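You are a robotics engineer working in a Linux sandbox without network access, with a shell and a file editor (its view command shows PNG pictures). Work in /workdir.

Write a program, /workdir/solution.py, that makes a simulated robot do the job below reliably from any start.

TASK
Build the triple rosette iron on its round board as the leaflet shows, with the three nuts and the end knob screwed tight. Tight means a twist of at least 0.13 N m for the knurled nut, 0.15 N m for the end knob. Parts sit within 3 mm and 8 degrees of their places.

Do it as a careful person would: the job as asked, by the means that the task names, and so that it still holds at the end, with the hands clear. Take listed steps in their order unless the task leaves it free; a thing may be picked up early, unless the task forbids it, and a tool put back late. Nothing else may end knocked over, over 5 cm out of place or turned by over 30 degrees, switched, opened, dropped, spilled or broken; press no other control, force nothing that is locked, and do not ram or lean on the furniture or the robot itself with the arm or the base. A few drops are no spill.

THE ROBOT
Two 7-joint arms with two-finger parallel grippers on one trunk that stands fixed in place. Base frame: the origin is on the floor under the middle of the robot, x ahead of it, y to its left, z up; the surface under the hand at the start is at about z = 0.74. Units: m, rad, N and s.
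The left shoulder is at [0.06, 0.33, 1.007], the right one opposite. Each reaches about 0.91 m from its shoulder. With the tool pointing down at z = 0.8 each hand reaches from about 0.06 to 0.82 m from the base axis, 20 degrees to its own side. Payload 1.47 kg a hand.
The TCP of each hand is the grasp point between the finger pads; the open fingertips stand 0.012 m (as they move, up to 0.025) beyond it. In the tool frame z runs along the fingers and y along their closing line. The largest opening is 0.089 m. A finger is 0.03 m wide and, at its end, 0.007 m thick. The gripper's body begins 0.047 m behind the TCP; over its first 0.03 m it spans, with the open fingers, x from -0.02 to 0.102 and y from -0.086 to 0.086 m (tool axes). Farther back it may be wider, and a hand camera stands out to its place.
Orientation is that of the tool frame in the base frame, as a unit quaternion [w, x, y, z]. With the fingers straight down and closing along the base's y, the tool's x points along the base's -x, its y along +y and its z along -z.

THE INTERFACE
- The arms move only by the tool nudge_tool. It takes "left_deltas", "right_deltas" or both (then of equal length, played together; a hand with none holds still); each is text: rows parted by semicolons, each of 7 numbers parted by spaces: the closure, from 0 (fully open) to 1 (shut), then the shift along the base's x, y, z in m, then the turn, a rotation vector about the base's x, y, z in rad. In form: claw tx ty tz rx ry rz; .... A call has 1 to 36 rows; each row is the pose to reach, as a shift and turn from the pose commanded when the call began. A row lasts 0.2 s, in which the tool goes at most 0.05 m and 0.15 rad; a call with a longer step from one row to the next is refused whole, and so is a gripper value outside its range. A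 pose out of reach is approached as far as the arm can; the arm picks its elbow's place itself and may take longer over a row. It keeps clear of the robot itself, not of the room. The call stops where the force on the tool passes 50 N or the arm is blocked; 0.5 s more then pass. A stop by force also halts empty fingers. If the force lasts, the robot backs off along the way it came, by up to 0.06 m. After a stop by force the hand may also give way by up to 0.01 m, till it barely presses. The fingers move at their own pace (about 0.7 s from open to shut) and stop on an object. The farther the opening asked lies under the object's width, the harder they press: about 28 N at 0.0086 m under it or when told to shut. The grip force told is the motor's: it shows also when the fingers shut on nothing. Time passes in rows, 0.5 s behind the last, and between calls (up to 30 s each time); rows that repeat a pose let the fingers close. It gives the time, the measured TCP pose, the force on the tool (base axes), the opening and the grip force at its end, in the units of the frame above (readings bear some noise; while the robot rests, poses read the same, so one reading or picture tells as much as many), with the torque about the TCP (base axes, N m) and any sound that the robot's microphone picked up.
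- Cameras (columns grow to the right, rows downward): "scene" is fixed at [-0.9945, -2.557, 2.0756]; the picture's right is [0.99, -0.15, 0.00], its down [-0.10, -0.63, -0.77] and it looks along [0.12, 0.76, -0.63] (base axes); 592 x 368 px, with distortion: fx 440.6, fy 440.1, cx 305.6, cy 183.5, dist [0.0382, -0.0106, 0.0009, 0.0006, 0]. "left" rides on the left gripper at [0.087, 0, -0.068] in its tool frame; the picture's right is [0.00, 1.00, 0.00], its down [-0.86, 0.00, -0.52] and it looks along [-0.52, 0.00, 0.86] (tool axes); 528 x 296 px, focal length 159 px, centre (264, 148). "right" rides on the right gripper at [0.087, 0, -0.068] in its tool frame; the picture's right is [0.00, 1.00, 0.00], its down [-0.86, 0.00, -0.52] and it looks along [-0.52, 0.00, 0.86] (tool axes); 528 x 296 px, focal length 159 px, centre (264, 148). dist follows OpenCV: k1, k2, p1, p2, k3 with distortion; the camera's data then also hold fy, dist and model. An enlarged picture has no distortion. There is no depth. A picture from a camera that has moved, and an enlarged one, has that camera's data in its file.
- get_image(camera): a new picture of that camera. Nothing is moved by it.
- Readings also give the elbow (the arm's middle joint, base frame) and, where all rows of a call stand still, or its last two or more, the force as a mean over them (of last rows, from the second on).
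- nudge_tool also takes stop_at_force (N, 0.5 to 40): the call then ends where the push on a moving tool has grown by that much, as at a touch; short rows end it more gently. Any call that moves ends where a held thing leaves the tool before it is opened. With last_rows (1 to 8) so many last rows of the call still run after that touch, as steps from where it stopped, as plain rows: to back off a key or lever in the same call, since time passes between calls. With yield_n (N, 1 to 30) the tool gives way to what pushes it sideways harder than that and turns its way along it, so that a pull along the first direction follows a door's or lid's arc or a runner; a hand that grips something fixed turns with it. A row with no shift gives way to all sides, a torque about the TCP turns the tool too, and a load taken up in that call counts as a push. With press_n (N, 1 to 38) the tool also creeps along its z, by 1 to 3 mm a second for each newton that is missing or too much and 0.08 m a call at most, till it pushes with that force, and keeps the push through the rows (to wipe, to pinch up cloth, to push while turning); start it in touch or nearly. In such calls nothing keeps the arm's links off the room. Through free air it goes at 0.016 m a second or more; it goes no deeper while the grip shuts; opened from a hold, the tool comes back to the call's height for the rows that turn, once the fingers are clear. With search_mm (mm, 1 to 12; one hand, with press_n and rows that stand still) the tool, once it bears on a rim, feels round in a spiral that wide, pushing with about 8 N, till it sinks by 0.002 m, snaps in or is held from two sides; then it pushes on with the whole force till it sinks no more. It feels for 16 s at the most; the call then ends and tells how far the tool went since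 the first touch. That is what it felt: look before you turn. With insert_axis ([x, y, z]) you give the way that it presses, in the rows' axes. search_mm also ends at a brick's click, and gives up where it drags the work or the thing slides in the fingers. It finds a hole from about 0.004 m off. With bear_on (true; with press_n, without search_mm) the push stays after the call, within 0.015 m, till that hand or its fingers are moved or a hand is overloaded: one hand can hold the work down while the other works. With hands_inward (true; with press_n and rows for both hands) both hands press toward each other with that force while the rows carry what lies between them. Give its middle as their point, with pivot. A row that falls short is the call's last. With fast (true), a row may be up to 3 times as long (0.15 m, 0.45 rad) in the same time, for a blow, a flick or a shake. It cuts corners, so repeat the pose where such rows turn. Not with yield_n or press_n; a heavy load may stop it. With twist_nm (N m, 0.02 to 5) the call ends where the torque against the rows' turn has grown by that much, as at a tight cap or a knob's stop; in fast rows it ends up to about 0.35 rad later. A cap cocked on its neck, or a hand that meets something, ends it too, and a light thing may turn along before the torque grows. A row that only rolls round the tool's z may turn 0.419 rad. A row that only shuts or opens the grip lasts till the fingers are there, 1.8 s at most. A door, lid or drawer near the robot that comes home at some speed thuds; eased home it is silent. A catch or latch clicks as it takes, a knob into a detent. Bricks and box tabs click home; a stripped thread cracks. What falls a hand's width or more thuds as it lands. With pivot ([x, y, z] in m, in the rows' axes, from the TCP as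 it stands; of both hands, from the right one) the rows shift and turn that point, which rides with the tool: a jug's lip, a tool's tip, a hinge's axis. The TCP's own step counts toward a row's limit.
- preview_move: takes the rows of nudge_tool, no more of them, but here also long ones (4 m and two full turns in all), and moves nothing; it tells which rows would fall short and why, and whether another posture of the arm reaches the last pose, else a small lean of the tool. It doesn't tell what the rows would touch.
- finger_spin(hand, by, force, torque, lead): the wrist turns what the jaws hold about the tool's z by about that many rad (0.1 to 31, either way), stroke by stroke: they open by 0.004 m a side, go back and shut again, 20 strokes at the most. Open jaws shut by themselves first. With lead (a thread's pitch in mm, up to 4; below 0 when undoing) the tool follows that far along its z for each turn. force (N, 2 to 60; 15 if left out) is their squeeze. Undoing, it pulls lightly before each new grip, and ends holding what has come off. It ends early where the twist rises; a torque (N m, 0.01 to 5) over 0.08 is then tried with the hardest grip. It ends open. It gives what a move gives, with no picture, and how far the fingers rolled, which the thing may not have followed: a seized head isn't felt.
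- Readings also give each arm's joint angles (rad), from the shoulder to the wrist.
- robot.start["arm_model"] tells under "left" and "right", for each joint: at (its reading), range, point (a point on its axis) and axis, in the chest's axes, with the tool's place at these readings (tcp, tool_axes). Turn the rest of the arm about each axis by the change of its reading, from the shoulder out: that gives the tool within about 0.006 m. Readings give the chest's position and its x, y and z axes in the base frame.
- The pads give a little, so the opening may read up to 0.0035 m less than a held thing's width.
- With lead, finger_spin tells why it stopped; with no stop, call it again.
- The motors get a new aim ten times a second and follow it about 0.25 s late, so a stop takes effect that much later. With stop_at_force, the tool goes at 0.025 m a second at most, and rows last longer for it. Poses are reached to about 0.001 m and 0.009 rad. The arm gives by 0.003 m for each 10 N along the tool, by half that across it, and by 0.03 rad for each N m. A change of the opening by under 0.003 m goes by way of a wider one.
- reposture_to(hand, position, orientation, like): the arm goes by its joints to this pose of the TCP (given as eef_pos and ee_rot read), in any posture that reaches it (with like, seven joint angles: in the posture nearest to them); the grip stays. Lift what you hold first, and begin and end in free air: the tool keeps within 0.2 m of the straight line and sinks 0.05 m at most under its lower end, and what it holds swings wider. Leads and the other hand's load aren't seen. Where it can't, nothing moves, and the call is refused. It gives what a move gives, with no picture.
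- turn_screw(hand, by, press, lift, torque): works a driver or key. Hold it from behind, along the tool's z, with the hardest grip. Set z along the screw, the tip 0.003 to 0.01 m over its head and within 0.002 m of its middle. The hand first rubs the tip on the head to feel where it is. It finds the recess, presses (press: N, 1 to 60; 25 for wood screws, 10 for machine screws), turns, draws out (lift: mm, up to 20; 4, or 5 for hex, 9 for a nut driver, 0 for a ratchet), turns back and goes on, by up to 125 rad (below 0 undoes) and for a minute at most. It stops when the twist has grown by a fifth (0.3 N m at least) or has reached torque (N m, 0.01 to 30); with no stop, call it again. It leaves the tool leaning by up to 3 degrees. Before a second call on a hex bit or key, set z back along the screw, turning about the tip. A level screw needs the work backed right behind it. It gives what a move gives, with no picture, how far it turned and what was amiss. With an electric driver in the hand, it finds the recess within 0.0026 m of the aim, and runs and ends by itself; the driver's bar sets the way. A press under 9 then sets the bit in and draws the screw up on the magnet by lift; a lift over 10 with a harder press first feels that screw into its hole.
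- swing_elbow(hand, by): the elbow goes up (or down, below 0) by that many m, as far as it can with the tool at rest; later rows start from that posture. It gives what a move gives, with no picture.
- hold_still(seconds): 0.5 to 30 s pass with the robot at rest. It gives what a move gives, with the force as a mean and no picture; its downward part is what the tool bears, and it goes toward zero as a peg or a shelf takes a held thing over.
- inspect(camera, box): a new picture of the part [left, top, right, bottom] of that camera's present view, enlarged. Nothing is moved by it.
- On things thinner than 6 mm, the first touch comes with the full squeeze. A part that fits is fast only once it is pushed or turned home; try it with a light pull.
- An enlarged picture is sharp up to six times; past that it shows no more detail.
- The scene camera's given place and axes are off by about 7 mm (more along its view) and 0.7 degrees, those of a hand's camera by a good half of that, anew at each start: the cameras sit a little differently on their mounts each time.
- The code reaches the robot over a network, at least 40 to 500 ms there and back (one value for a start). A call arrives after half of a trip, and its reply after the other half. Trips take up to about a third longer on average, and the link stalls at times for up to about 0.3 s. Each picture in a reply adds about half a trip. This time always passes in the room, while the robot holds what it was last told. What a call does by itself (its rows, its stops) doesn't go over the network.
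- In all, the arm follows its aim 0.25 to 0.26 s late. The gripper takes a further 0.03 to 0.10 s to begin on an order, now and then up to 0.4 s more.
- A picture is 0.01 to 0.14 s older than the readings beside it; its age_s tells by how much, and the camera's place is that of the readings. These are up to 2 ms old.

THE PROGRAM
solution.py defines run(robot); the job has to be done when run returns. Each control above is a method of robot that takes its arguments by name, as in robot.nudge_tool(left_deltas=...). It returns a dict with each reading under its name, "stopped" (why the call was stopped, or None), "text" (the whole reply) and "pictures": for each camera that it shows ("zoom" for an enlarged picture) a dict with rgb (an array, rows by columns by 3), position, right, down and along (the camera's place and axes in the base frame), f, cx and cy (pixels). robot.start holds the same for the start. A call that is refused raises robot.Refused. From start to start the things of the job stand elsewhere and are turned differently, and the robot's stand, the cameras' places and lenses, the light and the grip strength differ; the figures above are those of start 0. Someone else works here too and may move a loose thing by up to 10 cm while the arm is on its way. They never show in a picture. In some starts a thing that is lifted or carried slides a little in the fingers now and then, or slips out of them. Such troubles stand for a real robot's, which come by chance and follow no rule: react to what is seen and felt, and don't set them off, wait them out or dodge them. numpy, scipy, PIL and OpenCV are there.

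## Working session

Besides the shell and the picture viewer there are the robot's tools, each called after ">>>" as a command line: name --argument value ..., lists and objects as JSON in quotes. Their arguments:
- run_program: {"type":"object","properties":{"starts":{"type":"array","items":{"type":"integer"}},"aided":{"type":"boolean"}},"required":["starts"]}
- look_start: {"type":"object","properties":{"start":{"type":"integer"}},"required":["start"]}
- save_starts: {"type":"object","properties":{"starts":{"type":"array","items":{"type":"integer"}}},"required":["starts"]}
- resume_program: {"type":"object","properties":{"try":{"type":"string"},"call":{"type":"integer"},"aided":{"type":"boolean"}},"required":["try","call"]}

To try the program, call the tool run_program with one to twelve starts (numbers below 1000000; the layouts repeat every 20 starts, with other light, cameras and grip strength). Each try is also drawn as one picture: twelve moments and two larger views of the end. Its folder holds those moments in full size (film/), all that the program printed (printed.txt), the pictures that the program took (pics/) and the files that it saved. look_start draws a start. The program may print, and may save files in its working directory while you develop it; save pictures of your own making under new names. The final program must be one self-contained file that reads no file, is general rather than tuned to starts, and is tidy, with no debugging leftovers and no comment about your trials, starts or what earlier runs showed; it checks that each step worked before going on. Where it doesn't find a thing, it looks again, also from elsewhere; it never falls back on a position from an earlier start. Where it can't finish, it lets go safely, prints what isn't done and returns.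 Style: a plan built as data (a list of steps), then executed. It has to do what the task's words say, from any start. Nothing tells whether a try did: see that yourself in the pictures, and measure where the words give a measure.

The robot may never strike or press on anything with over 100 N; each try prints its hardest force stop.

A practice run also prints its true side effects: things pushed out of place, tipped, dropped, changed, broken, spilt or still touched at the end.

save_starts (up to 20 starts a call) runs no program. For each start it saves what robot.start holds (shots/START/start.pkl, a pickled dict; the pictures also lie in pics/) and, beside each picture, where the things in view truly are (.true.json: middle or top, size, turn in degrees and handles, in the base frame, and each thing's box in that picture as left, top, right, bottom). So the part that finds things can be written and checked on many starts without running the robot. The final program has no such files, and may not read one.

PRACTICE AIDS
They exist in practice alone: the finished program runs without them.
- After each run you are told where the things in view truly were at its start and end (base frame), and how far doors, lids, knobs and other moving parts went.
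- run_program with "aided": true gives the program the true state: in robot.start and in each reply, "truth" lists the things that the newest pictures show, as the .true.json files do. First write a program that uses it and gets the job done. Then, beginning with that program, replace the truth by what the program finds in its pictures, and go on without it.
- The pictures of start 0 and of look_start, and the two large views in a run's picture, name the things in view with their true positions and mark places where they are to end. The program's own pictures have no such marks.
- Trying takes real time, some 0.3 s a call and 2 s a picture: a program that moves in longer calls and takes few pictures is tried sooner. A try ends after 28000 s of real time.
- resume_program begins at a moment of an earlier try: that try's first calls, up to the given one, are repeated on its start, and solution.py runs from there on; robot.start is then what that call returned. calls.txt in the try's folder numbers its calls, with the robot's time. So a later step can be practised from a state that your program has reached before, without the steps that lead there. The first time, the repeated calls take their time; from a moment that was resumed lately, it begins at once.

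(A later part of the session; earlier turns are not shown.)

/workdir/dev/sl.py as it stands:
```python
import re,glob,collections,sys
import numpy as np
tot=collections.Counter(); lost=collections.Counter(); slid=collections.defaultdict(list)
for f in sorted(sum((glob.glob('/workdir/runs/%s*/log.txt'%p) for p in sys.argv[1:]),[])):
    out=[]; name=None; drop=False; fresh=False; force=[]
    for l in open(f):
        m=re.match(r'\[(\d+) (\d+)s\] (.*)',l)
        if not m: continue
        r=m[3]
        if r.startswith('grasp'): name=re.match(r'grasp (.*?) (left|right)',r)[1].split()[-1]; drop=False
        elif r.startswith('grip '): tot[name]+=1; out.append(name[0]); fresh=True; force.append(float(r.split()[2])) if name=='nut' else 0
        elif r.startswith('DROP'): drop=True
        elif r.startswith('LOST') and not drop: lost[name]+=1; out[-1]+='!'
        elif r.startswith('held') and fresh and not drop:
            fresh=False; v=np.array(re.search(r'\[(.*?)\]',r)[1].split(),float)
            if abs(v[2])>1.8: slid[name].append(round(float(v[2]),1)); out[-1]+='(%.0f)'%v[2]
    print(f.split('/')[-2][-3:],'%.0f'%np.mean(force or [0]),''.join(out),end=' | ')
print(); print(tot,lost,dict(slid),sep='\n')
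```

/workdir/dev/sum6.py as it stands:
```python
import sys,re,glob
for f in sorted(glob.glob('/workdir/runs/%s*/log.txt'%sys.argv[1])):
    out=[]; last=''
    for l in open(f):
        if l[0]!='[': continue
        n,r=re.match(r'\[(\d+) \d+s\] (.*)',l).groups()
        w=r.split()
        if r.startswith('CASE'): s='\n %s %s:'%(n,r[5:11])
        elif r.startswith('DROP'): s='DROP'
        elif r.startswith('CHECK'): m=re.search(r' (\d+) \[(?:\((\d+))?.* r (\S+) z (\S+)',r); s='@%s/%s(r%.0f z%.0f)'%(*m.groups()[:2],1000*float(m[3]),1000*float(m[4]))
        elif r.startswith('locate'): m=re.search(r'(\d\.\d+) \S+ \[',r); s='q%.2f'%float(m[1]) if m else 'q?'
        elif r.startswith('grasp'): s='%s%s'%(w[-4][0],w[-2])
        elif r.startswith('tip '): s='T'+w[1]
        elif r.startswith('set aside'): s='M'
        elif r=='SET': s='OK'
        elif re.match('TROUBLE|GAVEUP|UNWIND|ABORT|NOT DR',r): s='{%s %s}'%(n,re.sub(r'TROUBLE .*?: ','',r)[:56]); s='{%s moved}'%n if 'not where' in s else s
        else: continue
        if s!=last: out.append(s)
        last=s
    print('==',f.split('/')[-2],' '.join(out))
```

>>> run_program --starts '[328,329,330,331,332,333,334,335,336,337]' --aided true

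```text
start 328: the program ran to its end; ended at 1695 s after 712 calls; force stops 0; side effects: none; picture: runs/035_start328/film.png
truly, at the start (base frame, m): rosette board middle [0.603, -0.104, 0.754], turned -87.0 degrees; heart batter mould middle [0.444, 0.133, 0.759], turned 132.0 degrees; flower batter mould middle [0.588, 0.205, 0.759], turned 18.0 degrees; clover batter mould middle [0.717, 0.068, 0.759], turned 111.0 degrees; three-armed stem middle [0.678, -0.29, 0.812], turned -90.0 degrees; heat guard middle [0.389, -0.122, 0.747], turned 150.0 degrees; wooden grip middle [0.494, -0.307, 0.78], turned -118.0 degrees; knurled nut middle [0.654, 0.152, 0.747], turned -135.0 degrees; knurled nut middle [0.486, 0.046, 0.747], turned -65.0 degrees; knurled nut middle [0.443, -0.336, 0.747], turned 31.0 degrees; end knob middle [0.456, -0.386, 0.75], turned -108.0 degrees; piston rod middle [0.555, -0.508, 0.798], turned 90.0 degrees; pump spring middle [0.635, -0.51, 0.762], turned 90.0 degrees; pump lid middle [0.535, -0.63, 0.751], turned -90.0 degrees
truly, at the end (base frame, m): rosette board middle [0.555, -0.054, 0.754], turned -94.0 degrees; heart batter mould middle [0.607, -0.058, 0.78], turned -94.0 degrees; flower batter mould middle [0.534, -0.005, 0.78], turned 27.0 degrees; clover batter mould middle [0.527, -0.098, 0.78], turned 86.0 degrees; three-armed stem middle [0.569, -0.055, 0.857], turned -94.0 degrees; heat guard middle [0.557, -0.053, 0.834], turned 88.0 degrees; wooden grip middle [0.557, -0.054, 0.881], turned -156.0 degrees; knurled nut middle [0.611, -0.058, 0.802], turned 117.0 degrees; knurled nut middle [0.534, -0.005, 0.802], turned -19.0 degrees; knurled nut middle [0.527, -0.098, 0.802], turned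 -172.0 degrees; end knob middle [0.557, -0.054, 0.939], turned -8.0 degrees; wheel spacer middle [0.475, 0.47, 0.745], turned 134.0 degrees; wheel spacer middle [0.475, 0.53, 0.745], turned 123.0 degrees; docker frame middle [0.6, 0.574, 0.842], turned -90.0 degrees; wheel spacer middle [0.475, 0.59, 0.745], turned 112.0 degrees; guide bush middle [0.42, -0.69, 0.751], turned 90.0 degrees

start 329: the program ran to its end; ended at 2834 s after 1131 calls; force stops 0; side effects: none; picture: runs/035_start329/film.png
truly, at the start (base frame, m): rosette board middle [0.59, 0.024, 0.754], turned -102.0 degrees; heart batter mould middle [0.599, 0.211, 0.759], turned 64.0 degrees; flower batter mould middle [0.777, 0.282, 0.759], turned -148.0 degrees; clover batter mould middle [0.498, 0.225, 0.759], turned 147.0 degrees; three-armed stem middle [0.412, -0.171, 0.812], turned -89.0 degrees; heat guard middle [0.54, -0.305, 0.747], turned -109.0 degrees; wooden grip middle [0.634, -0.213, 0.78], turned 147.0 degrees; knurled nut middle [0.687, 0.252, 0.747], turned -148.0 degrees; knurled nut middle [0.421, 0.081, 0.747], turned 88.0 degrees; knurled nut middle [0.54, -0.223, 0.747], turned -42.0 degrees; end knob middle [0.594, -0.128, 0.75], turned -109.0 degrees; thumb nut middle [0.53, 0.505, 0.75], turned 90.0 degrees; end bush middle [0.6, 0.505, 0.745], turned 101.0 degrees; end bush middle [0.67, 0.505, 0.745], turned 90.0 degrees; wheel spacer middle [0.475, 0.57, 0.745], turned 134.0 degrees
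truly, at the end (base frame, m): rosette board middle [0.59, 0.024, 0.754], turned -102.0 degrees; heart batter mould middle [0.641, 0.012, 0.78], turned -103.0 degrees; flower batter mould middle [0.575, 0.074, 0.78], turned 138.0 degrees; clover batter mould middle [0.554, -0.017, 0.78], turned 168.0 degrees; three-armed stem middle [0.603, 0.019, 0.857], turned -103.0 degrees; heat guard middle [0.592, 0.022, 0.834], turned -6.0 degrees; wooden grip middle [0.569, 0.269, 0.753], turned 28.0 degrees; knurled nut middle [0.575, 0.074, 0.802], turned -170.0 degrees; knurled nut middle [0.644, 0.011, 0.802], turned -156.0 degrees; knurled nut middle [0.554, -0.017, 0.802], turned -128.0 degrees; end knob middle [0.593, -0.129, 0.75], turned -108.0 degrees; guide bush middle [0.42, -0.59, 0.751], turned 90.0 degrees; wheel spacer middle [0.475, 0.57, 0.745], turned 134.0 degrees; thumb nut middle [0.53, 0.505, 0.75], turned 90.0 degrees; wheel spacer middle [0.475, 0.63, 0.745], turned 123.0 degrees; pump lid middle [0.535, -0.53, 0.751], turned -90.0 degrees

start 330: the program ran to its end; ended at 1706 s after 710 calls; force stops 0; side effects: none; picture: runs/035_start330/film.png
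truly, at the start (base frame, m): rosette board middle [0.602, -0.035, 0.754], turned -69.0 degrees; heart batter mould middle [0.424, 0.155, 0.759], turned 170.0 degrees; flower batter mould middle [0.602, 0.235, 0.759], turned -160.0 degrees; clover batter mould middle [0.845, 0.182, 0.759], turned 35.0 degrees; three-armed stem middle [0.66, -0.256, 0.812], turned -85.0 degrees; heat guard middle [0.478, -0.235, 0.747], turned 42.0 degrees; wooden grip middle [0.526, -0.312, 0.78], turned 153.0 degrees; knurled nut middle [0.587, 0.139, 0.747], turned 160.0 degrees; knurled nut middle [0.401, -0.003, 0.747], turned 71.0 degrees; knurled nut middle [0.41, -0.232, 0.747], turned 91.0 degrees; end knob middle [0.427, -0.102, 0.75], turned -22.0 degrees; thumb nut middle [0.53, 0.455, 0.75], turned 90.0 degrees; end bush middle [0.6, 0.455, 0.745], turned 101.0 degrees; end bush middle [0.67, 0.455, 0.745], turned 90.0 degrees; piston rod middle [0.555, -0.458, 0.798], turned 90.0 degrees; wheel spacer middle [0.475, 0.52, 0.745], turned 134.0 degrees
truly, at the end (base frame, m): rosette board middle [0.602, -0.035, 0.754], turned -69.0 degrees; heart batter mould middle [0.651, -0.018, 0.78], turned -69.0 degrees; flower batter mould middle [0.562, -0.002, 0.78], turned 171.0 degrees; clover batter mould middle [0.595, -0.089, 0.78], turned -70.0 degrees; three-armed stem middle [0.616, -0.032, 0.857], turned -69.0 degrees; heat guard middle [0.605, -0.036, 0.834], turned 44.0 degrees; wooden grip middle [0.605, -0.036, 0.881], turned 5.0 degrees; knurled nut middle [0.597, 0.013, 0.768], turned 170.0 degrees; end knob middle [0.605, -0.036, 0.939], turned 7.0 degrees; wheel spacer middle [0.475, 0.52, 0.745], turned 134.0 degrees; guide bush middle [0.42, -0.64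, 0.751], turned 90.0 degrees; wheel spacer middle [0.475, 0.58, 0.745], turned 123.0 degrees; docker frame middle [0.6, 0.624, 0.842], turned -90.0 degrees; piston rod middle [0.555, -0.458, 0.798], turned 90.0 degrees; thumb nut middle [0.53, 0.455, 0.75], turned 90.0 degrees; wheel spacer middle [0.475, 0.64, 0.745], turned 112.0 degrees

start 331: the program ran to its end; ended at 2396 s after 927 calls; force stops 0; side effects: none; picture: runs/035_start331/film.png
truly, at the start (base frame, m): rosette board middle [0.496, -0.022, 0.754], turned -80.0 degrees; heart batter mould middle [0.289, 0.092, 0.759], turned -167.0 degrees; flower batter mould middle [0.676, 0.273, 0.759], turned -76.0 degrees; clover batter mould middle [0.389, 0.21, 0.759], turned -99.0 degrees; three-armed stem middle [0.502, -0.237, 0.812], turned -92.0 degrees; heat guard middle [0.382, -0.288, 0.747], turned 157.0 degrees; wooden grip middle [0.361, -0.186, 0.78], turned -164.0 degrees; knurled nut middle [0.571, 0.241, 0.747], turned -27.0 degrees; knurled nut middle [0.331, -0.118, 0.747], turned 55.0 degrees; knurled nut middle [0.347, -0.359, 0.747], turned -30.0 degrees; end knob middle [0.559, -0.41, 0.75], turned -154.0 degrees; piston rod middle [0.455, -0.458, 0.798], turned 90.0 degrees; pump spring middle [0.535, -0.46, 0.762], turned 90.0 degrees; pump lid middle [0.435, -0.58, 0.751], turned -90.0 degrees
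truly, at the end (base frame, m): rosette board middle [0.496, -0.022, 0.754], turned -80.0 degrees; heart batter mould middle [0.546, -0.014, 0.78], turned -80.0 degrees; flower batter mould middle [0.462, 0.02, 0.78], turned -140.0 degrees; clover batter mould middle [0.476, -0.073, 0.78], turned -170.0 degrees; three-armed stem middle [0.508, -0.019, 0.857], turned -81.0 degrees; heat guard middle [0.496, -0.021, 0.834], turned -79.0 degrees; wooden grip middle [0.496, -0.021, 0.881], turned -136.0 degrees; knurled nut middle [0.549, -0.013, 0.802], turned 153.0 degrees; knurled nut middle [0.476, -0.073, 0.802], turned 126.0 degrees; knurled nut middle [0.462, 0.02, 0.802], turned 121.0 degrees; end knob middle [0.496, -0.021, 0.939], turned 158.0 degrees; docker frame middle [0.5, 0.624, 0.842], turned -90.0 degrees; wheel spacer middle [0.375, 0.52, 0.745], turned 134.0 degrees; piston rod middle [0.455, -0.458, 0.798], turned 90.0 degrees; wheel spacer middle [0.375, 0.58, 0.745], turned 123.0 degrees; thumb nut middle [0.43, 0.455, 0.75], turned 90.0 degrees

start 332: the program ran to its end; ended at 1334 s after 572 calls; force stops 0; side effects: none; picture: runs/035_start332/film.png
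truly, at the start (base frame, m): rosette board middle [0.511, 0.069, 0.754], turned -89.0 degrees; heart batter mould middle [0.5, 0.236, 0.759], turned 53.0 degrees; flower batter mould middle [0.381, 0.301, 0.759], turned 14.0 degrees; clover batter mould middle [0.554, 0.349, 0.759], turned -54.0 degrees; three-armed stem middle [0.584, -0.166, 0.812], turned -61.0 degrees; heat guard middle [0.354, -0.206, 0.747], turned 55.0 degrees; wooden grip middle [0.478, -0.186, 0.78], turned 171.0 degrees; knurled nut middle [0.38, 0.192, 0.747], turned -175.0 degrees; knurled nut middle [0.314, 0.042, 0.747], turned 71.0 degrees; knurled nut middle [0.349, -0.143, 0.747], turned -75.0 degrees; end knob middle [0.422, -0.296, 0.75], turned -173.0 degrees; piston rod middle [0.455, -0.358, 0.798], turned 90.0 degrees; pump spring middle [0.535, -0.36, 0.762], turned 90.0 degrees; rosette iron leaflet middle [0.799, 0.179, 0.873], turned -94.0 degrees; pump body middle [0.545, -0.48, 0.806], turned -90.0 degrees; pump lid middle [0.435, -0.48, 0.751], turned -90.0 degrees
truly, at the end (base frame, m): rosette board middle [0.511, 0.069, 0.754], turned -89.0 degrees; heart batter mould middle [0.563, 0.068, 0.78], turned -90.0 degrees; flower batter mould middle [0.484, 0.114, 0.78], turned -29.0 degrees; clover batter mould middle [0.486, 0.021, 0.78], turned -88.0 degrees; three-armed stem middle [0.506, 0.077, 0.857], turned 31.0 degrees; heat guard middle [0.513, 0.066, 0.834], turned 18.0 degrees; wooden grip middle [0.513, 0.066, 0.881], turned 7.0 degrees; knurled nut middle [0.484, 0.114, 0.802], turned -154.0 degrees; knurled nut middle [0.566, 0.068, 0.802], turned -161.0 degrees; knurled nut middle [0.486, 0.021, 0.802], turned -97.0 degrees; end knob middle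 [0.553, 0.126, 0.774], turned -10.0 degrees; guide bush middle [0.32, -0.54, 0.751], turned 90.0 degrees; pump lid middle [0.435, -0.48, 0.751], turned -90.0 degrees; thumb nut middle [0.43, 0.555, 0.75], turned 90.0 degrees; wheel spacer middle [0.375, 0.62, 0.745], turned 134.0 degrees; piston rod middle [0.455, -0.358, 0.798], turned 90.0 degrees

start 333: the program ran to its end; ended at 1726 s after 754 calls; force stops 0; side effects: none; picture: runs/035_start333/film.png
truly, at the start (base frame, m): rosette board middle [0.511, -0.065, 0.754], turned -73.0 degrees; heart batter mould middle [0.446, 0.151, 0.759], turned -82.0 degrees; flower batter mould middle [0.569, 0.122, 0.759], turned -36.0 degrees; clover batter mould middle [0.309, 0.08, 0.759], turned 138.0 degrees; three-armed stem middle [0.569, -0.285, 0.812], turned -70.0 degrees; heat guard middle [0.31, -0.014, 0.747], turned -154.0 degrees; wooden grip middle [0.426, -0.301, 0.78], turned -13.0 degrees; knurled nut middle [0.374, 0.22, 0.747], turned 59.0 degrees; knurled nut middle [0.349, -0.128, 0.747], turned 76.0 degrees; knurled nut middle [0.421, -0.392, 0.747], turned -67.0 degrees; end knob middle [0.37, -0.266, 0.75], turned -110.0 degrees; piston rod middle [0.455, -0.508, 0.798], turned 90.0 degrees; pump spring middle [0.535, -0.51, 0.762], turned 90.0 degrees; pump body middle [0.545, -0.63, 0.806], turned -90.0 degrees; pump lid middle [0.435, -0.63, 0.751], turned -90.0 degrees
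truly, at the end (base frame, m): rosette board middle [0.511, -0.065, 0.754], turned -73.0 degrees; heart batter mould middle [0.562, -0.051, 0.78], turned -73.0 degrees; flower batter mould middle [0.473, -0.026, 0.78], turned -71.0 degrees; clover batter mould middle [0.5, -0.117, 0.78], turned 107.0 degrees; three-armed stem middle [0.524, -0.061, 0.857], turned -74.0 degrees; heat guard middle [0.512, -0.065, 0.834], turned 84.0 degrees; wooden grip middle [0.511, -0.064, 0.881], turned -40.0 degrees; knurled nut middle [0.565, -0.05, 0.802], turned -41.0 degrees; knurled nut middle [0.473, -0.026, 0.802], turned 2.0 degrees; knurled nut middle [0.5, -0.117, 0.802], turned -95.0 degrees; end knob middle [0.512, -0.065, 0.939], turned -34.0 degrees; docker frame middle [0.5, 0.574, 0.842], turned -90.0 degrees; wheel spacer middle [0.375, 0.47, 0.745], turned 134.0 degrees; wheel spacer middle [0.375, 0.53, 0.745], turned 123.0 degrees; piston rod middle [0.455, -0.508, 0.798], turned 90.0 degrees; wheel spacer middle [0.375, 0.59, 0.745], turned 112.0 degrees

start 334: the program ran to its end; ended at 1671 s after 643 calls; force stops 0; side effects: none; picture: runs/035_start334/film.png
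truly, at the start (base frame, m): rosette board middle [0.523, -0.025, 0.754], turned -74.0 degrees; heart batter mould middle [0.341, 0.196, 0.759], turned 127.0 degrees; flower batter mould middle [0.553, 0.172, 0.759], turned -172.0 degrees; clover batter mould middle [0.465, 0.196, 0.759], turned 37.0 degrees; three-armed stem middle [0.614, -0.264, 0.812], turned -59.0 degrees; heat guard middle [0.399, -0.195, 0.747], turned -100.0 degrees; wooden grip middle [0.488, -0.191, 0.78], turned -65.0 degrees; knurled nut middle [0.308, -0.024, 0.747], turned -162.0 degrees; knurled nut middle [0.348, 0.049, 0.747], turned -116.0 degrees; knurled nut middle [0.404, -0.296, 0.747], turned 77.0 degrees; end knob middle [0.327, -0.354, 0.75], turned -56.0 degrees; piston rod middle [0.455, -0.458, 0.798], turned 90.0 degrees; pump spring middle [0.535, -0.46, 0.762], turned 90.0 degrees; pump body middle [0.545, -0.58, 0.806], turned -90.0 degrees; pump lid middle [0.435, -0.58, 0.751], turned -90.0 degrees; rosette iron leaflet middle [0.765, 0.086, 0.873], turned -92.0 degrees
truly, at the end (base frame, m): rosette board middle [0.523, -0.025, 0.754], turned -74.0 degrees; heart batter mould middle [0.573, -0.009, 0.78], turned -74.0 degrees; flower batter mould middle [0.485, 0.014, 0.78], turned 165.0 degrees; clover batter mould middle [0.512, -0.077, 0.78], turned 16.0 degrees; three-armed stem middle [0.536, -0.02, 0.857], turned -73.0 degrees; heat guard middle [0.445, -0.042, 0.768], turned 28.0 degrees; wooden grip middle [0.488, -0.191, 0.78], turned -65.0 degrees; knurled nut middle [0.512, -0.077, 0.802], turned -96.0 degrees; knurled nut middle [0.523, 0.005, 0.771], turned 140.0 degrees; knurled nut middle [0.485, 0.014, 0.802], turned 80.0 degrees; end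 knob middle [0.327, -0.354, 0.75], turned -56.0 degrees; docker frame middle [0.5, 0.624, 0.842], turned -90.0 degrees; wheel spacer middle [0.375, 0.52, 0.745], turned 134.0 degrees; piston rod middle [0.455, -0.458, 0.798], turned 90.0 degrees; wheel spacer middle [0.375, 0.58, 0.745], turned 123.0 degrees; thumb nut middle [0.43, 0.455, 0.75], turned 90.0 degrees

start 335: the program ran to its end; ended at 1339 s after 470 calls; force stops 0; side effects: ri nut0 on the floor; picture: runs/035_start335/film.png
truly, at the start (base frame, m): rosette board middle [0.466, -0.087, 0.754], turned -72.0 degrees; heart batter mould middle [0.269, -0.012, 0.759], turned -80.0 degrees; flower batter mould middle [0.343, 0.095, 0.759], turned 122.0 degrees; clover batter mould middle [0.506, 0.173, 0.759], turned -48.0 degrees; three-armed stem middle [0.485, -0.355, 0.812], turned -172.0 degrees; heat guard middle [0.389, -0.256, 0.747], turned -5.0 degrees; wooden grip middle [0.362, -0.411, 0.78], turned 86.0 degrees; knurled nut middle [0.416, 0.117, 0.747], turned -113.0 degrees; knurled nut middle [0.308, -0.153, 0.747], turned 95.0 degrees; knurled nut middle [0.263, -0.102, 0.747], turned 48.0 degrees; end knob middle [0.297, -0.399, 0.75], turned 59.0 degrees; piston rod middle [0.405, -0.508, 0.798], turned 90.0 degrees; rosette iron leaflet middle [0.751, -0.066, 0.873], turned -94.0 degrees; pump spring middle [0.485, -0.51, 0.762], turned 90.0 degrees; pump body middle [0.495, -0.63, 0.806], turned -90.0 degrees; pump lid middle [0.385, -0.63, 0.751], turned -90.0 degrees
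truly, at the end (base frame, m): rosette board middle [0.466, -0.087, 0.754], turned -72.0 degrees; flower batter mould middle [0.428, -0.051, 0.78], turned 107.0 degrees; clover batter mould middle [0.456, -0.141, 0.78], turned -73.0 degrees; three-armed stem middle [0.465, -0.099, 0.857], turned 168.0 degrees; heat guard middle [0.411, -0.115, 0.768], turned 128.0 degrees; wooden grip middle [0.362, -0.411, 0.78], turned 86.0 degrees; knurled nut middle [0.17, 0.053, 0.011], turned -140.0 degrees; knurled nut middle [0.456, -0.141, 0.802], turned -138.0 degrees; end knob middle [0.297, -0.399, 0.75], turned 59.0 degrees; piston rod middle [0.405, -0.508, 0.798], turned 90.0 degrees; wheel spacer middle [0.325, 0.47, 0.745], turned 134.0 degrees; thumb nut middle [0.38, 0.405, 0.75], turned 90.0 degrees; pump spring middle [0.485, -0.51, 0.762], turned 90.0 degrees; pump lid middle [0.385, -0.63, 0.751], turned -90.0 degrees; end bush middle [0.45, 0.405, 0.745], turned 101.0 degrees; guide bush middle [0.27, -0.69, 0.751], turned 90.0 degrees

start 336: the program ran to its end; ended at 1516 s after 690 calls; force stops 0; side effects: none; picture: runs/035_start336/film.png
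truly, at the start (base frame, m): rosette board middle [0.494, -0.126, 0.754], turned -83.0 degrees; heart batter mould middle [0.385, 0.039, 0.759], turned -91.0 degrees; flower batter mould middle [0.642, 0.15, 0.759], turned 98.0 degrees; clover batter mould middle [0.559, 0.077, 0.759], turned -90.0 degrees; three-armed stem middle [0.558, -0.341, 0.812], turned -79.0 degrees; heat guard middle [0.309, -0.251, 0.747], turned -81.0 degrees; wooden grip middle [0.426, -0.282, 0.78], turned -58.0 degrees; knurled nut middle [0.317, -0.075, 0.747], turned 87.0 degrees; knurled nut middle [0.296, -0.142, 0.747], turned 62.0 degrees; knurled nut middle [0.304, -0.357, 0.747], turned 54.0 degrees; end knob middle [0.414, -0.347, 0.75], turned -100.0 degrees; piston rod middle [0.455, -0.558, 0.798], turned 90.0 degrees; pump spring middle [0.535, -0.56, 0.762], turned 90.0 degrees; pump body middle [0.545, -0.68, 0.806], turned -90.0 degrees; thumb nut middle [0.43, 0.355, 0.75], turned 90.0 degrees; end bush middle [0.5, 0.355, 0.745], turned 101.0 degrees
truly, at the end (base frame, m): rosette board middle [0.494, -0.126, 0.754], turned -83.0 degrees; heart batter mould middle [0.545, -0.121, 0.78], turned -84.0 degrees; flower batter mould middle [0.464, -0.081, 0.78], turned 96.0 degrees; clover batter mould middle [0.473, -0.175, 0.78], turned -84.0 degrees; three-armed stem middle [0.507, -0.124, 0.857], turned -84.0 degrees; heat guard middle [0.496, -0.124, 0.834], turned -8.0 degrees; wooden grip middle [0.496, -0.124, 0.881], turned 2.0 degrees; knurled nut middle [0.548, -0.12, 0.802], turned 22.0 degrees; knurled nut middle [0.464, -0.081, 0.802], turned -149.0 degrees; knurled nut middle [0.473, -0.175, 0.802], turned -42.0 degrees; end knob middle [0.495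, -0.125, 0.939], turned 9.0 degrees; docker frame middle [0.5, 0.524, 0.842], turned -90.0 degrees; wheel spacer middle [0.375, 0.48, 0.745], turned 123.0 degrees; wheel spacer middle [0.375, 0.54, 0.745], turned 112.0 degrees; wheel spacer middle [0.375, 0.42, 0.745], turned 134.0 degrees; piston rod middle [0.455, -0.558, 0.798], turned 90.0 degrees

start 337: the program ran to its end; ended at 1432 s after 628 calls; force stops 0; side effects: none; picture: runs/035_start337/film.png
truly, at the start (base frame, m): rosette board middle [0.545, -0.074, 0.754], turned -79.0 degrees; heart batter mould middle [0.548, 0.104, 0.759], turned -84.0 degrees; flower batter mould middle [0.492, 0.206, 0.759], turned -87.0 degrees; clover batter mould middle [0.644, 0.188, 0.759], turned 99.0 degrees; three-armed stem middle [0.637, -0.316, 0.812], turned -102.0 degrees; heat guard middle [0.461, -0.26, 0.747], turned -112.0 degrees; wooden grip middle [0.417, -0.334, 0.78], turned 64.0 degrees; knurled nut middle [0.372, 0.068, 0.747], turned 97.0 degrees; knurled nut middle [0.336, -0.081, 0.747], turned 34.0 degrees; knurled nut middle [0.33, -0.316, 0.747], turned 2.0 degrees; end knob middle [0.581, -0.446, 0.75], turned -34.0 degrees; piston rod middle [0.505, -0.508, 0.798], turned 90.0 degrees; pump spring middle [0.585, -0.51, 0.762], turned 90.0 degrees; pump lid middle [0.485, -0.63, 0.751], turned -90.0 degrees; pump body middle [0.595, -0.63, 0.806], turned -90.0 degrees; thumb nut middle [0.48, 0.405, 0.75], turned 90.0 degrees
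truly, at the end (base frame, m): rosette board middle [0.545, -0.074, 0.754], turned -79.0 degrees; heart batter mould middle [0.596, -0.064, 0.78], turned -79.0 degrees; flower batter mould middle [0.509, -0.035, 0.78], turned -137.0 degrees; clover batter mould middle [0.53, -0.126, 0.78], turned 100.0 degrees; three-armed stem middle [0.558, -0.072, 0.857], turned -78.0 degrees; heat guard middle [0.546, -0.075, 0.834], turned -85.0 degrees; wooden grip middle [0.546, -0.074, 0.881], turned 95.0 degrees; knurled nut middle [0.509, -0.035, 0.802], turned -109.0 degrees; knurled nut middle [0.599, -0.063, 0.802], turned 171.0 degrees; knurled nut middle [0.53, -0.126, 0.802], turned -77.0 degrees; end knob middle [0.546, -0.074, 0.939], turned 5.0 degrees; docker frame middle [0.55, 0.574, 0.842], turned -90.0 degrees; wheel spacer middle [0.425, 0.47, 0.745], turned 134.0 degrees; piston rod middle [0.505, -0.508, 0.798], turned 90.0 degrees; thumb nut middle [0.48, 0.405, 0.75], turned 90.0 degrees; guide bush middle [0.37, -0.69, 0.751], turned 90.0 degrees
```

```bash
cd /workdir/dev; python sum6.py 035; python sl.py 035
```

```text
== 035_start328 {51 moved} 
 100 heart : l-0.0 OK 
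 123 flower: l-0.0 DROP {135 moved} q0.99 q0.93 @0/0(r136 z0) l-0.0 OK 
 172 clover: l0.3 OK 
 194 stem: r-0.0 DROP {211 moved} q0.98 q0.96 @0/0(r77 z22) r-0.0 {239 moved} q0.95 @0/0(r78 z22) r-0.0 OK 
 274 nut: l-0.0 DROP {287 moved} q0.89 q0.93 @0/0(r190 z0) l-0.0 OK 
 324 nut: l-0.0 DROP {339 moved} q0.80 q0.89 @0/1(r73 z38) r-0.0 OK 
 385 nut: r-0.0 DROP {400 moved} q0.94 q0.90 @0/0(r94 z22) r-0.0 OK 
 437 heat g: r0.55 DROP {449 moved} q0.91 q0.74 @6/8(r90 z22) l0.55 OK 
 485 wooden: r-0.0 DROP {502 moved} q0.84 q0.77 @90/88(r92 z20) r-0.0 {528 the fingers met something beside the wooden grip} l-0.0 {539 the fingers met something beside the wooden grip} l-0.0 {545 moved} q0.85 q0.76 @90/88(r92 z20) r-0.0 {572 the fingers met something beside the wooden grip} r-0.0 {584 the fingers met something beside the wooden grip} l-0.0 {597 the fingers met something beside the wooden grip} l-0.0 {606 the fingers met something beside the wooden grip} l0.55 M q0.59 q0.94 @90/88(r284 z0) l0.73 T-0.8 q0.84 q0.75 @0/180(r288 z0) l-0.0 OK 
 689 end kn: r-0.0 OK
== 035_start329 
 50 heart : l-0.0 OK 
 76 flower: l0.3 {89 moved} q0.98 q0.91 @0/0(r294 z0) l-0.0 OK 
 130 clover: l-0.0 {140 moved} q0.99 q0.93 @0/0(r152 z0) l-0.0 OK 
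 175 stem: r-0.0 OK 
 194 nut: r-0.0 DROP {207 moved} q0.40 q0.36 q0.40 q0.14 q0.84 q0.94 @0/0(r225 z0) l-0.0 OK 
 265 nut: l-0.0 OK 
 288 nut: r-0.0 DROP {302 moved} q0.83 q0.97 @180/180(r120 z0) r-0.0 M q0.97 @180/None(r200 z0) r-0.2 T1.1 q0.95 q0.93 @90/90(r203 z0) r-0.8 T0.5 q1.00 q0.95 @0/0(r205 z0) r-0.0 OK 
 432 heat g: l0.55 DROP {449 moved} q0.83 q0.68 @158/156(r112 z0) l-0.0 M q0.56 q0.82 @180/180(r214 z0) l-0.0 M {507 moved} q0.62 q0.84 @180/180(r222 z0) l-0.0 M q0.58 q0.76 @176/180(r240 z0) l-0.0 M q0.56 q0.83 @180/None(r250 z0) l-0.8 {585 moved} q0.58 q0.81 @180/None(r250 z0) l-0.77 {605 moved} q0.57 q0.81 @176/None(r251 z0) l-0.0 M q0.57 q0.82 @180/180(r267 z0) l-0.0 M q0.58 q0.82 @180/None(r250 z0) l-0.8 {684 moved} q0.60 q0.83 @180/None(r251 z0) l-0.8 {710 moved} q0.58 q0.79 @180/180(r250 z0) l1.12 T-0.77 q0.74 q0.84 @0/0(r270 z0) l0.55 OK 
 774 wooden: r-0.0 DROP {787 moved} q0.78 q0.90 @90/88(r177 z0) r0.3 M q0.85 q0.91 @90/92(r218 z0) l-0.37 T1.16 q0.85 q0.69 @0/180(r218 z0) l-0.0 {876 UNWIND left [3.063, -0.716, -2.117, 1.175, -0.599, 1.548} {878 moved} q0.85 q0.74 @0/180(r224 z0) l-0.0 {908 UNWIND left [3.053, -0.73, -2.086, 1.171, -0.621, 1.559,} {911 moved} q0.79 q0.85 @90/92(r355 z0) l-0.0 M q0.54 q0.89 @90/92(r249 z0) l-0.73 {970 moved} q0.45 q0.87 @90/92(r248 z0) l-0.73 {990 moved} q0.53 q0.88 @90/92(r248 z0) l-0.73 {1010 moved} q0.54 q0.85 @90/92(r248 z0) l-0.8 {1030 moved} q0.62 q0.86 @90/92(r248 z0) l-0.8 {1050 moved} q0.54 q0.82 @90/92(r248 z0) l-0.8 {1070 moved} q0.50 q0.88 @90/92(r248 z0) l-0.8 {1090 moved} q0.55 q0.84 @90/92(r248 z0) l-0.8 {1110 moved} q0.84 q0.85 @90/92(r248 z0) l-0.8 {1130 moved} {1130 GAVEUP it went wrong too often}
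== 035_start330 
 51 heart : l-0.0 OK 
 73 flower: l-0.0 OK 
 99 clover: l0.55 DROP {115 moved} q0.93 q0.91 @26/26(r117 z11) r0.85 OK 
 158 stem: r-0.0 OK 
 177 nut: l-0.0 DROP {191 moved} q0.79 q0.87 @180/180(r88 z21) r-0.0 M q0.74 q0.98 @180/180(r180 z0) r-0.2 T1.1 q0.89 q0.93 @90/90(r186 z0) l-0.39 T0.06 q0.92 q0.94 @0/0(r196 z0) r-0.0 {309 the right hand falls short} {309 UNWIND right [3.065, -1.166, -1.574, 0.946, -1.244, 1.80} {312 the right hand falls short} {312 UNWIND right [3.058, -1.129, -1.63, 0.948, -1.176, 1.775} {315 the right hand falls short} {315 UNWIND right [3.067, -1.124, -1.63, 0.93, -1.176, 1.784,} {318 the right hand falls short} {318 UNWIND right [3.058, -1.119, -1.621, 0.939, -1.178, 1.78} {321 the right hand falls short} {321 UNWIND right [3.061, -1.114, -1.623, 0.93, -1.175, 1.785} {324 the right hand falls short} {324 UNWIND right [3.061, -1.114, -1.618, 0.925, -1.176, 1.79} {327 the right hand falls short} {327 UNWIND right [3.058, -1.086, -1.655, 0.923, -1.129, 1.77} {330 the right hand falls short} {330 UNWIND right [3.061, -1.107, -1.604, 0.908, -1.176, 1.80} {333 the right hand falls short} {333 UNWIND right [3.061, -1.101, -1.602, 0.909, -1.175, 1.80} {336 the right hand falls short} {336 UNWIND right [3.067, -1.082, -1.635, 0.895, -1.143, 1.79} {339 the right hand falls short} {339 GAVEUP it went wrong too often} M {339 UNWIND right [3.058, -1.089, -1.606, 0.906, -1.168, 1.80} 
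 346 nut: l-0.0 DROP {362 moved} q0.52 q0.66 @12/0(r75 z38) l-0.0 {393 there is no free spot for the nut} {393 GAVEUP it went wrong too often} M 
 397 nut: r-0.0 DROP {409 moved} q0.51 q0.45 q0.64 @0/0(r234 z0) r-0.0 OK 
 455 heat g: l0.55 DROP {468 moved} q0.86 q0.78 @29/31(r112 z12) l0.55 OK 
 508 wooden: r-0.0 DROP {525 moved} q0.83 q0.81 @90/88(r178 z0) r-0.0 M q0.84 q0.86 @90/88(r233 z0) r-0.8 {571 moved} q0.54 q0.83 @90/88(r233 z0) r-0.73 {591 moved} q0.85 q0.80 @90/88(r233 z0) r0.8 T-0.73 q0.88 @0/0(r234 z0) r-0.0 OK 
 659 end kn: r-0.0 DROP {671 moved} q0.96 q0.97 @0/0(r203 z0) l-0.0 OK
== 035_start331 
 51 heart : l-0.0 DROP {67 moved} {70 UNWIND right [2.264, 0.724, -2.969, 2.262, 0.117, 1.597,} q0.89 q0.84 @0/0(r36 z21) r-0.0 OK 
 112 flower: l-0.0 OK 
 135 clover: l-0.0 {147 UNWIND left [3.049, -0.869, -2.007, 1.684, -0.855, 1.164} OK 
 159 stem: r-0.0 OK 
 183 nut: l-0.0 DROP {196 moved} q0.89 q0.96 @180/180(r176 z0) r0.55 {222 moved} q0.92 q0.94 @180/None(r180 z0) l0.55 {249 the fingers met something beside the nut} r0.55 M {265 moved} q0.73 q0.80 @180/180(r186 z0) r0.55 {296 moved} q0.76 q0.83 @180/180(r189 z0) l-0.0 {323 the fingers met something beside the nut} r-0.0 M q0.95 @180/180(r172 z0) r-0.2 T1.1 {376 UNWIND left [2.285, 0.716, -2.983, 2.257, 0.106, 1.597, } q0.89 q0.95 @0/0(r183 z0) r-0.0 OK 
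 412 nut: r-0.0 DROP {429 moved} q0.67 q0.94 @180/180(r67 z21) r-0.0 M q0.95 q0.98 @180/None(r177 z0) r-0.2 T1.1 q0.99 q0.94 @90/90(r178 z0) l-0.39 T0.06 q0.92 q0.96 @0/0(r182 z0) l-0.0 OK 
 562 nut: r-0.0 DROP {576 moved} q0.92 q0.53 @137/60(r111 z0) l-0.0 {596 moved} {598 UNWIND left [3.044, -0.915, -1.642, 1.59, -0.913, 1.501,} q0.87 q0.60 @112/60(r108 z0) l-0.0 {626 moved} q0.92 q0.56 @113/58(r109 z0) r-0.0 {645 moved} q0.87 q0.53 @135/58(r112 z0) l-0.0 {664 moved} q0.87 q0.60 @112/58(r108 z0) l-0.0 {686 moved} q0.85 @59/58(r111 z0) r-0.0 M q0.94 q0.98 @0/0(r173 z0) l-0.0 OK 
 760 heat g: r0.55 DROP {774 moved} q0.75 q0.76 @0/0(r149 z0) r0.55 OK 
 809 wooden: r-0.0 DROP {821 moved} q0.87 q0.81 @0/0(r180 z0) l-0.0 OK 
 860 end kn: r-0.5 M r-0.0 DROP {892 moved} q0.98 q0.94 @0/0(r161 z0) r-0.0 OK
== 035_start332 
 51 heart : l-0.0 OK 
 74 flower: l-0.0 OK 
 98 clover: l-0.0 OK 
 116 stem: r-0.0 {117 UNWIND right [2.34, 0.728, -3.026, 2.276, 0.08, 1.585, -} {131 moved} q0.97 q0.91 @0/0(r248 z0) r-0.0 OK 
 171 nut: r-0.0 {185 moved} q0.87 q0.89 @90/90(r121 z0) r-0.0 M q0.95 q0.91 @90/90(r208 z0) r1.0 T-0.3 q0.93 q0.97 @0/0(r213 z0) r-0.0 OK 
 283 nut: l-0.0 OK 
 310 nut: r-0.0 OK 
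 333 heat g: r0.55 DROP {349 moved} q0.70 q0.68 @0/0(r129 z0) l0.55 OK 
 392 wooden: r-0.0 DROP {409 moved} q0.64 q0.84 @90/92(r208 z0) r-0.73 {429 moved} q0.53 q0.87 @90/92(r208 z0) r-0.59 T0.94 q0.90 q0.77 @0/0(r209 z0) l-0.0 OK 
 499 end kn: r-0.3 M r-0.0 DROP {532 moved} q0.92 q0.96 @0/0(r81 z20) r-0.0 OK
== 035_start333 
 50 heart : l-0.0 OK 
 71 flower: l-0.0 OK 
 91 clover: r-0.0 OK 
 114 stem: r-0.0 OK 
 136 nut: l-0.0 DROP {149 moved} q0.96 @90/90(r128 z0) l-0.18 T0.27 q0.83 q0.95 @0/0(r140 z0) l-0.0 OK 
 220 nut: r-0.0 DROP {233 moved} q0.82 q0.92 @180/180(r47 z21) l0.85 {259 moved} q0.77 q0.87 @180/180(r43 z22) l0.85 {285 moved} q0.70 q0.76 @180/180(r42 z21) r-0.0 {302 the right hand was stopped on its way: stopped in row 6 } l-0.0 M q0.94 q0.97 @180/None(r223 z0) r-0.2 T1.1 q0.98 q0.94 @90/90(r230 z0) r0.7 T-0.6 q0.83 q0.74 @49/0(r230 z0) l-0.61 T-0.03 q0.87 q0.95 @0/0(r225 z0) l-0.0 OK 
 449 nut: r-0.0 DROP {463 moved} q0.93 q0.96 @180/180(r131 z0) r-0.3 T1.0 q0.91 q0.94 @90/90(r134 z0) r-0.18 T0.27 q0.88 q0.94 @0/0(r147 z0) r-0.0 OK 
 562 heat g: r0.55 DROP {576 moved} q0.93 q0.84 @28/30(r115 z12) r0.55 OK 
 610 wooden: r-0.0 DROP {624 moved} q0.93 @90/92(r158 z0) r-0.0 M q0.97 q0.83 @90/92(r217 z0) l0.73 T-0.8 q0.96 q0.80 @0/0(r219 z0) l-0.0 OK 
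 727 end kn: r-0.0 OK
== 035_start334 
 51 heart : l-0.0 OK 
 77 flower: l-0.0 OK 
 103 clover: l-0.0 OK 
 126 stem: r-0.0 OK 
 147 nut: l-0.0 DROP {164 moved} q0.10 q0.16 q0.33 q0.21 q0.00 q0.13 q0.04 q0.50 q0.11 q0.51 q0.21 q0.27 q0.47 q0.15 q0.37 q0.31 q0.49 q0.17 q0.37 q0.20 q0.31 q0.51 q0.23 {254 GAVEUP the nut is nowhere to be found} 
 255 nut: l-0.0 DROP {270 moved} q0.18 q0.37 q0.49 q0.15 q0.87 q0.98 @180/180(r319 z0) l-0.2 T1.1 q0.98 q0.95 @90/90(r314 z0) l-0.35 T-0.8 q0.98 q0.95 @0/0(r302 z0) r-0.0 OK 
 394 nut: r-0.0 DROP {407 moved} q0.86 q0.97 @180/180(r146 z0) r-0.2 T1.1 q0.98 q0.95 @90/90(r147 z0) r-0.2 T1.1 {469 UNWIND left [2.239, 0.73, -2.955, 2.264, 0.124, 1.593, -} q0.99 q0.79 @15/0(r149 z1) l-0.0 {494 the fingers met something beside the nut} l-0.0 {515 the nut stops 6 mm too high} M l-0.0 OK 
 541 heat g: r0.55 {545 the right hand falls short} r0.55 {545 UNWIND right [2.445, -1.983, -0.993, 2.363, -1.426, 2.69} DROP {562 moved} q0.39 q0.36 q0.24 q0.45 q0.25 q0.48 q0.23 q0.49 q0.18 q0.41 q0.48 q0.20 q0.45 q0.30 q0.27 q0.45 q0.35 q0.37 q0.48 q0.18 q0.17 {642 GAVEUP the heat guard is nowhere to be found}
== 035_start335 
 51 heart : l-0.0 OK 
 74 flower: l-0.0 OK 
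 97 clover: l-0.0 OK 
 119 stem: r-0.0 OK 
 146 nut: l-0.0 DROP {160 moved} q0.58 q0.28 q0.20 q0.00 q0.60 q0.27 q0.18 q0.00 q0.38 q0.49 q0.28 q0.42 q0.47 q0.28 q0.56 q0.23 q0.32 q0.62 q0.27 q0.49 q0.28 q0.49 q0.29 q0.36 q0.17 q0.49 q0.20 {272 GAVEUP the nut is nowhere to be found} 
 273 nut: l-0.0 OK 
 296 nut: r-0.0 DROP {309 moved} q0.80 q0.88 @31/31(r64 z36) r0.55 M q0.99 q0.95 @0/0(r208 z0) l-0.0 OK 
 375 heat g: r-0.5 DROP {390 moved} q0.44 q0.56 q0.18 q0.49 q0.04 q0.29 q0.35 q0.00 q0.32 q0.40 q0.19 q0.43 q0.32 q0.69 q0.18 q0.57 q0.30 q0.12 {469 GAVEUP the heat guard is nowhere to be found}
== 035_start336 
 51 heart : l-0.0 OK 
 71 flower: l-0.0 OK 
 94 clover: l-0.0 DROP {108 moved} q0.93 @25/25(r19 z31) r-0.0 OK 
 148 stem: r-0.0 OK 
 171 nut: l-0.0 OK 
 194 nut: l-0.0 DROP {206 moved} q0.70 q0.78 @18/18(r222 z2) r-0.0 {231 the fingers met something beside the nut} r-0.0 OK 
 249 nut: l0.3 M r-0.0 DROP {277 moved} q0.66 q0.95 @180/180(r114 z0) r-0.0 M q0.90 q0.96 @180/180(r201 z0) l-0.2 T1.1 q0.90 q0.65 @122/90(r204 z0) l0.01 {352 moved} q0.93 q0.65 @151/90(r204 z0) r0.65 {381 moved} q0.90 q0.67 @124/90(r202 z0) l0.38 T-0.67 q0.90 q0.96 @0/0(r208 z0) l-0.0 OK 
 443 heat g: l0.55 DROP {456 moved} q0.68 q0.55 @24/24(r62 z32) r0.55 OK 
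 497 wooden: r-0.0 DROP {511 moved} q0.79 q0.87 @90/92(r194 z0) r-0.0 M q1.00 q0.87 @90/92(r216 z0) r-0.0 M q0.92 q0.78 @90/92(r216 z0) l0.73 T-0.8 q0.95 q0.81 @0/None(r216 z0) l-0.0 OK 
 639 end kn: r-0.0 DROP {652 moved} q0.99 q0.96 @0/0(r228 z0) r-0.0 OK
== 035_start337 
 51 heart : l-0.0 DROP {66 moved} q0.90 q0.83 @0/0(r129 z0) l-0.0 OK 
 102 flower: l-0.0 OK 
 126 clover: l-0.0 OK 
 152 stem: r-0.0 OK 
 174 nut: l-0.0 DROP {189 moved} q0.72 q0.57 @90/90(r57 z20) l0.85 M q0.95 @90/90(r200 z0) l-0.8 T0.5 q0.96 q0.95 @0/0(r199 z0) r-0.0 OK 
 294 nut: l-0.0 DROP {312 moved} q0.96 q1.00 @180/180(r175 z0) r-0.3 T1.0 q0.95 q0.96 @0/0(r169 z0) l-0.0 OK 
 383 nut: l-0.0 DROP {395 moved} q0.87 q0.99 @180/180(r124 z0) r-0.0 M {427 UNWIND left [2.267, 0.726, -2.964, 2.267, 0.113, 1.59, -} q0.88 q0.97 @180/180(r198 z0) r-0.2 T1.1 q0.97 q0.95 @90/90(r197 z0) r-0.2 T1.1 q0.99 q0.94 @0/0(r199 z0) r-0.0 OK 
 532 heat g: l0.55 OK 
 553 wooden: r-0.0 OK 
 580 end kn: r-0.0 DROP {591 moved} q0.95 q0.96 @0/0(r371 z0) r-0.0 OK
328 26 mmmmss!snnnnnnggggggk | 329 23 mmmm!msnnnnnnnnggg!ggggggggggg!g!gg | 330 24 mmmmsnnnnnnnnnggggggkk | 331 22 mmmmsnnn!nnnnnnnnnnnnnggggkkk | 332 22 mmms!sn!nnnnngggggkkk | 333 23 mmmsnnnnnnnnnnnnnnnggggggk | 334 21 mmmsnnnnnnnnnng | 335 27 mmmsnnnnng | 336 21 mmmmsnnnnnnnnnngggggggkk | 337 18 mmmmsnnnnnnnnnnnnggkk | 
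Counter({'nut': 97, 'mould': 37, 'grip': 30, 'guard': 25, 'knob': 14, 'stem': 13})
Counter({'stem': 2, 'grip': 2, 'nut': 2, 'mould': 1, 'guard': 1})
{}
```

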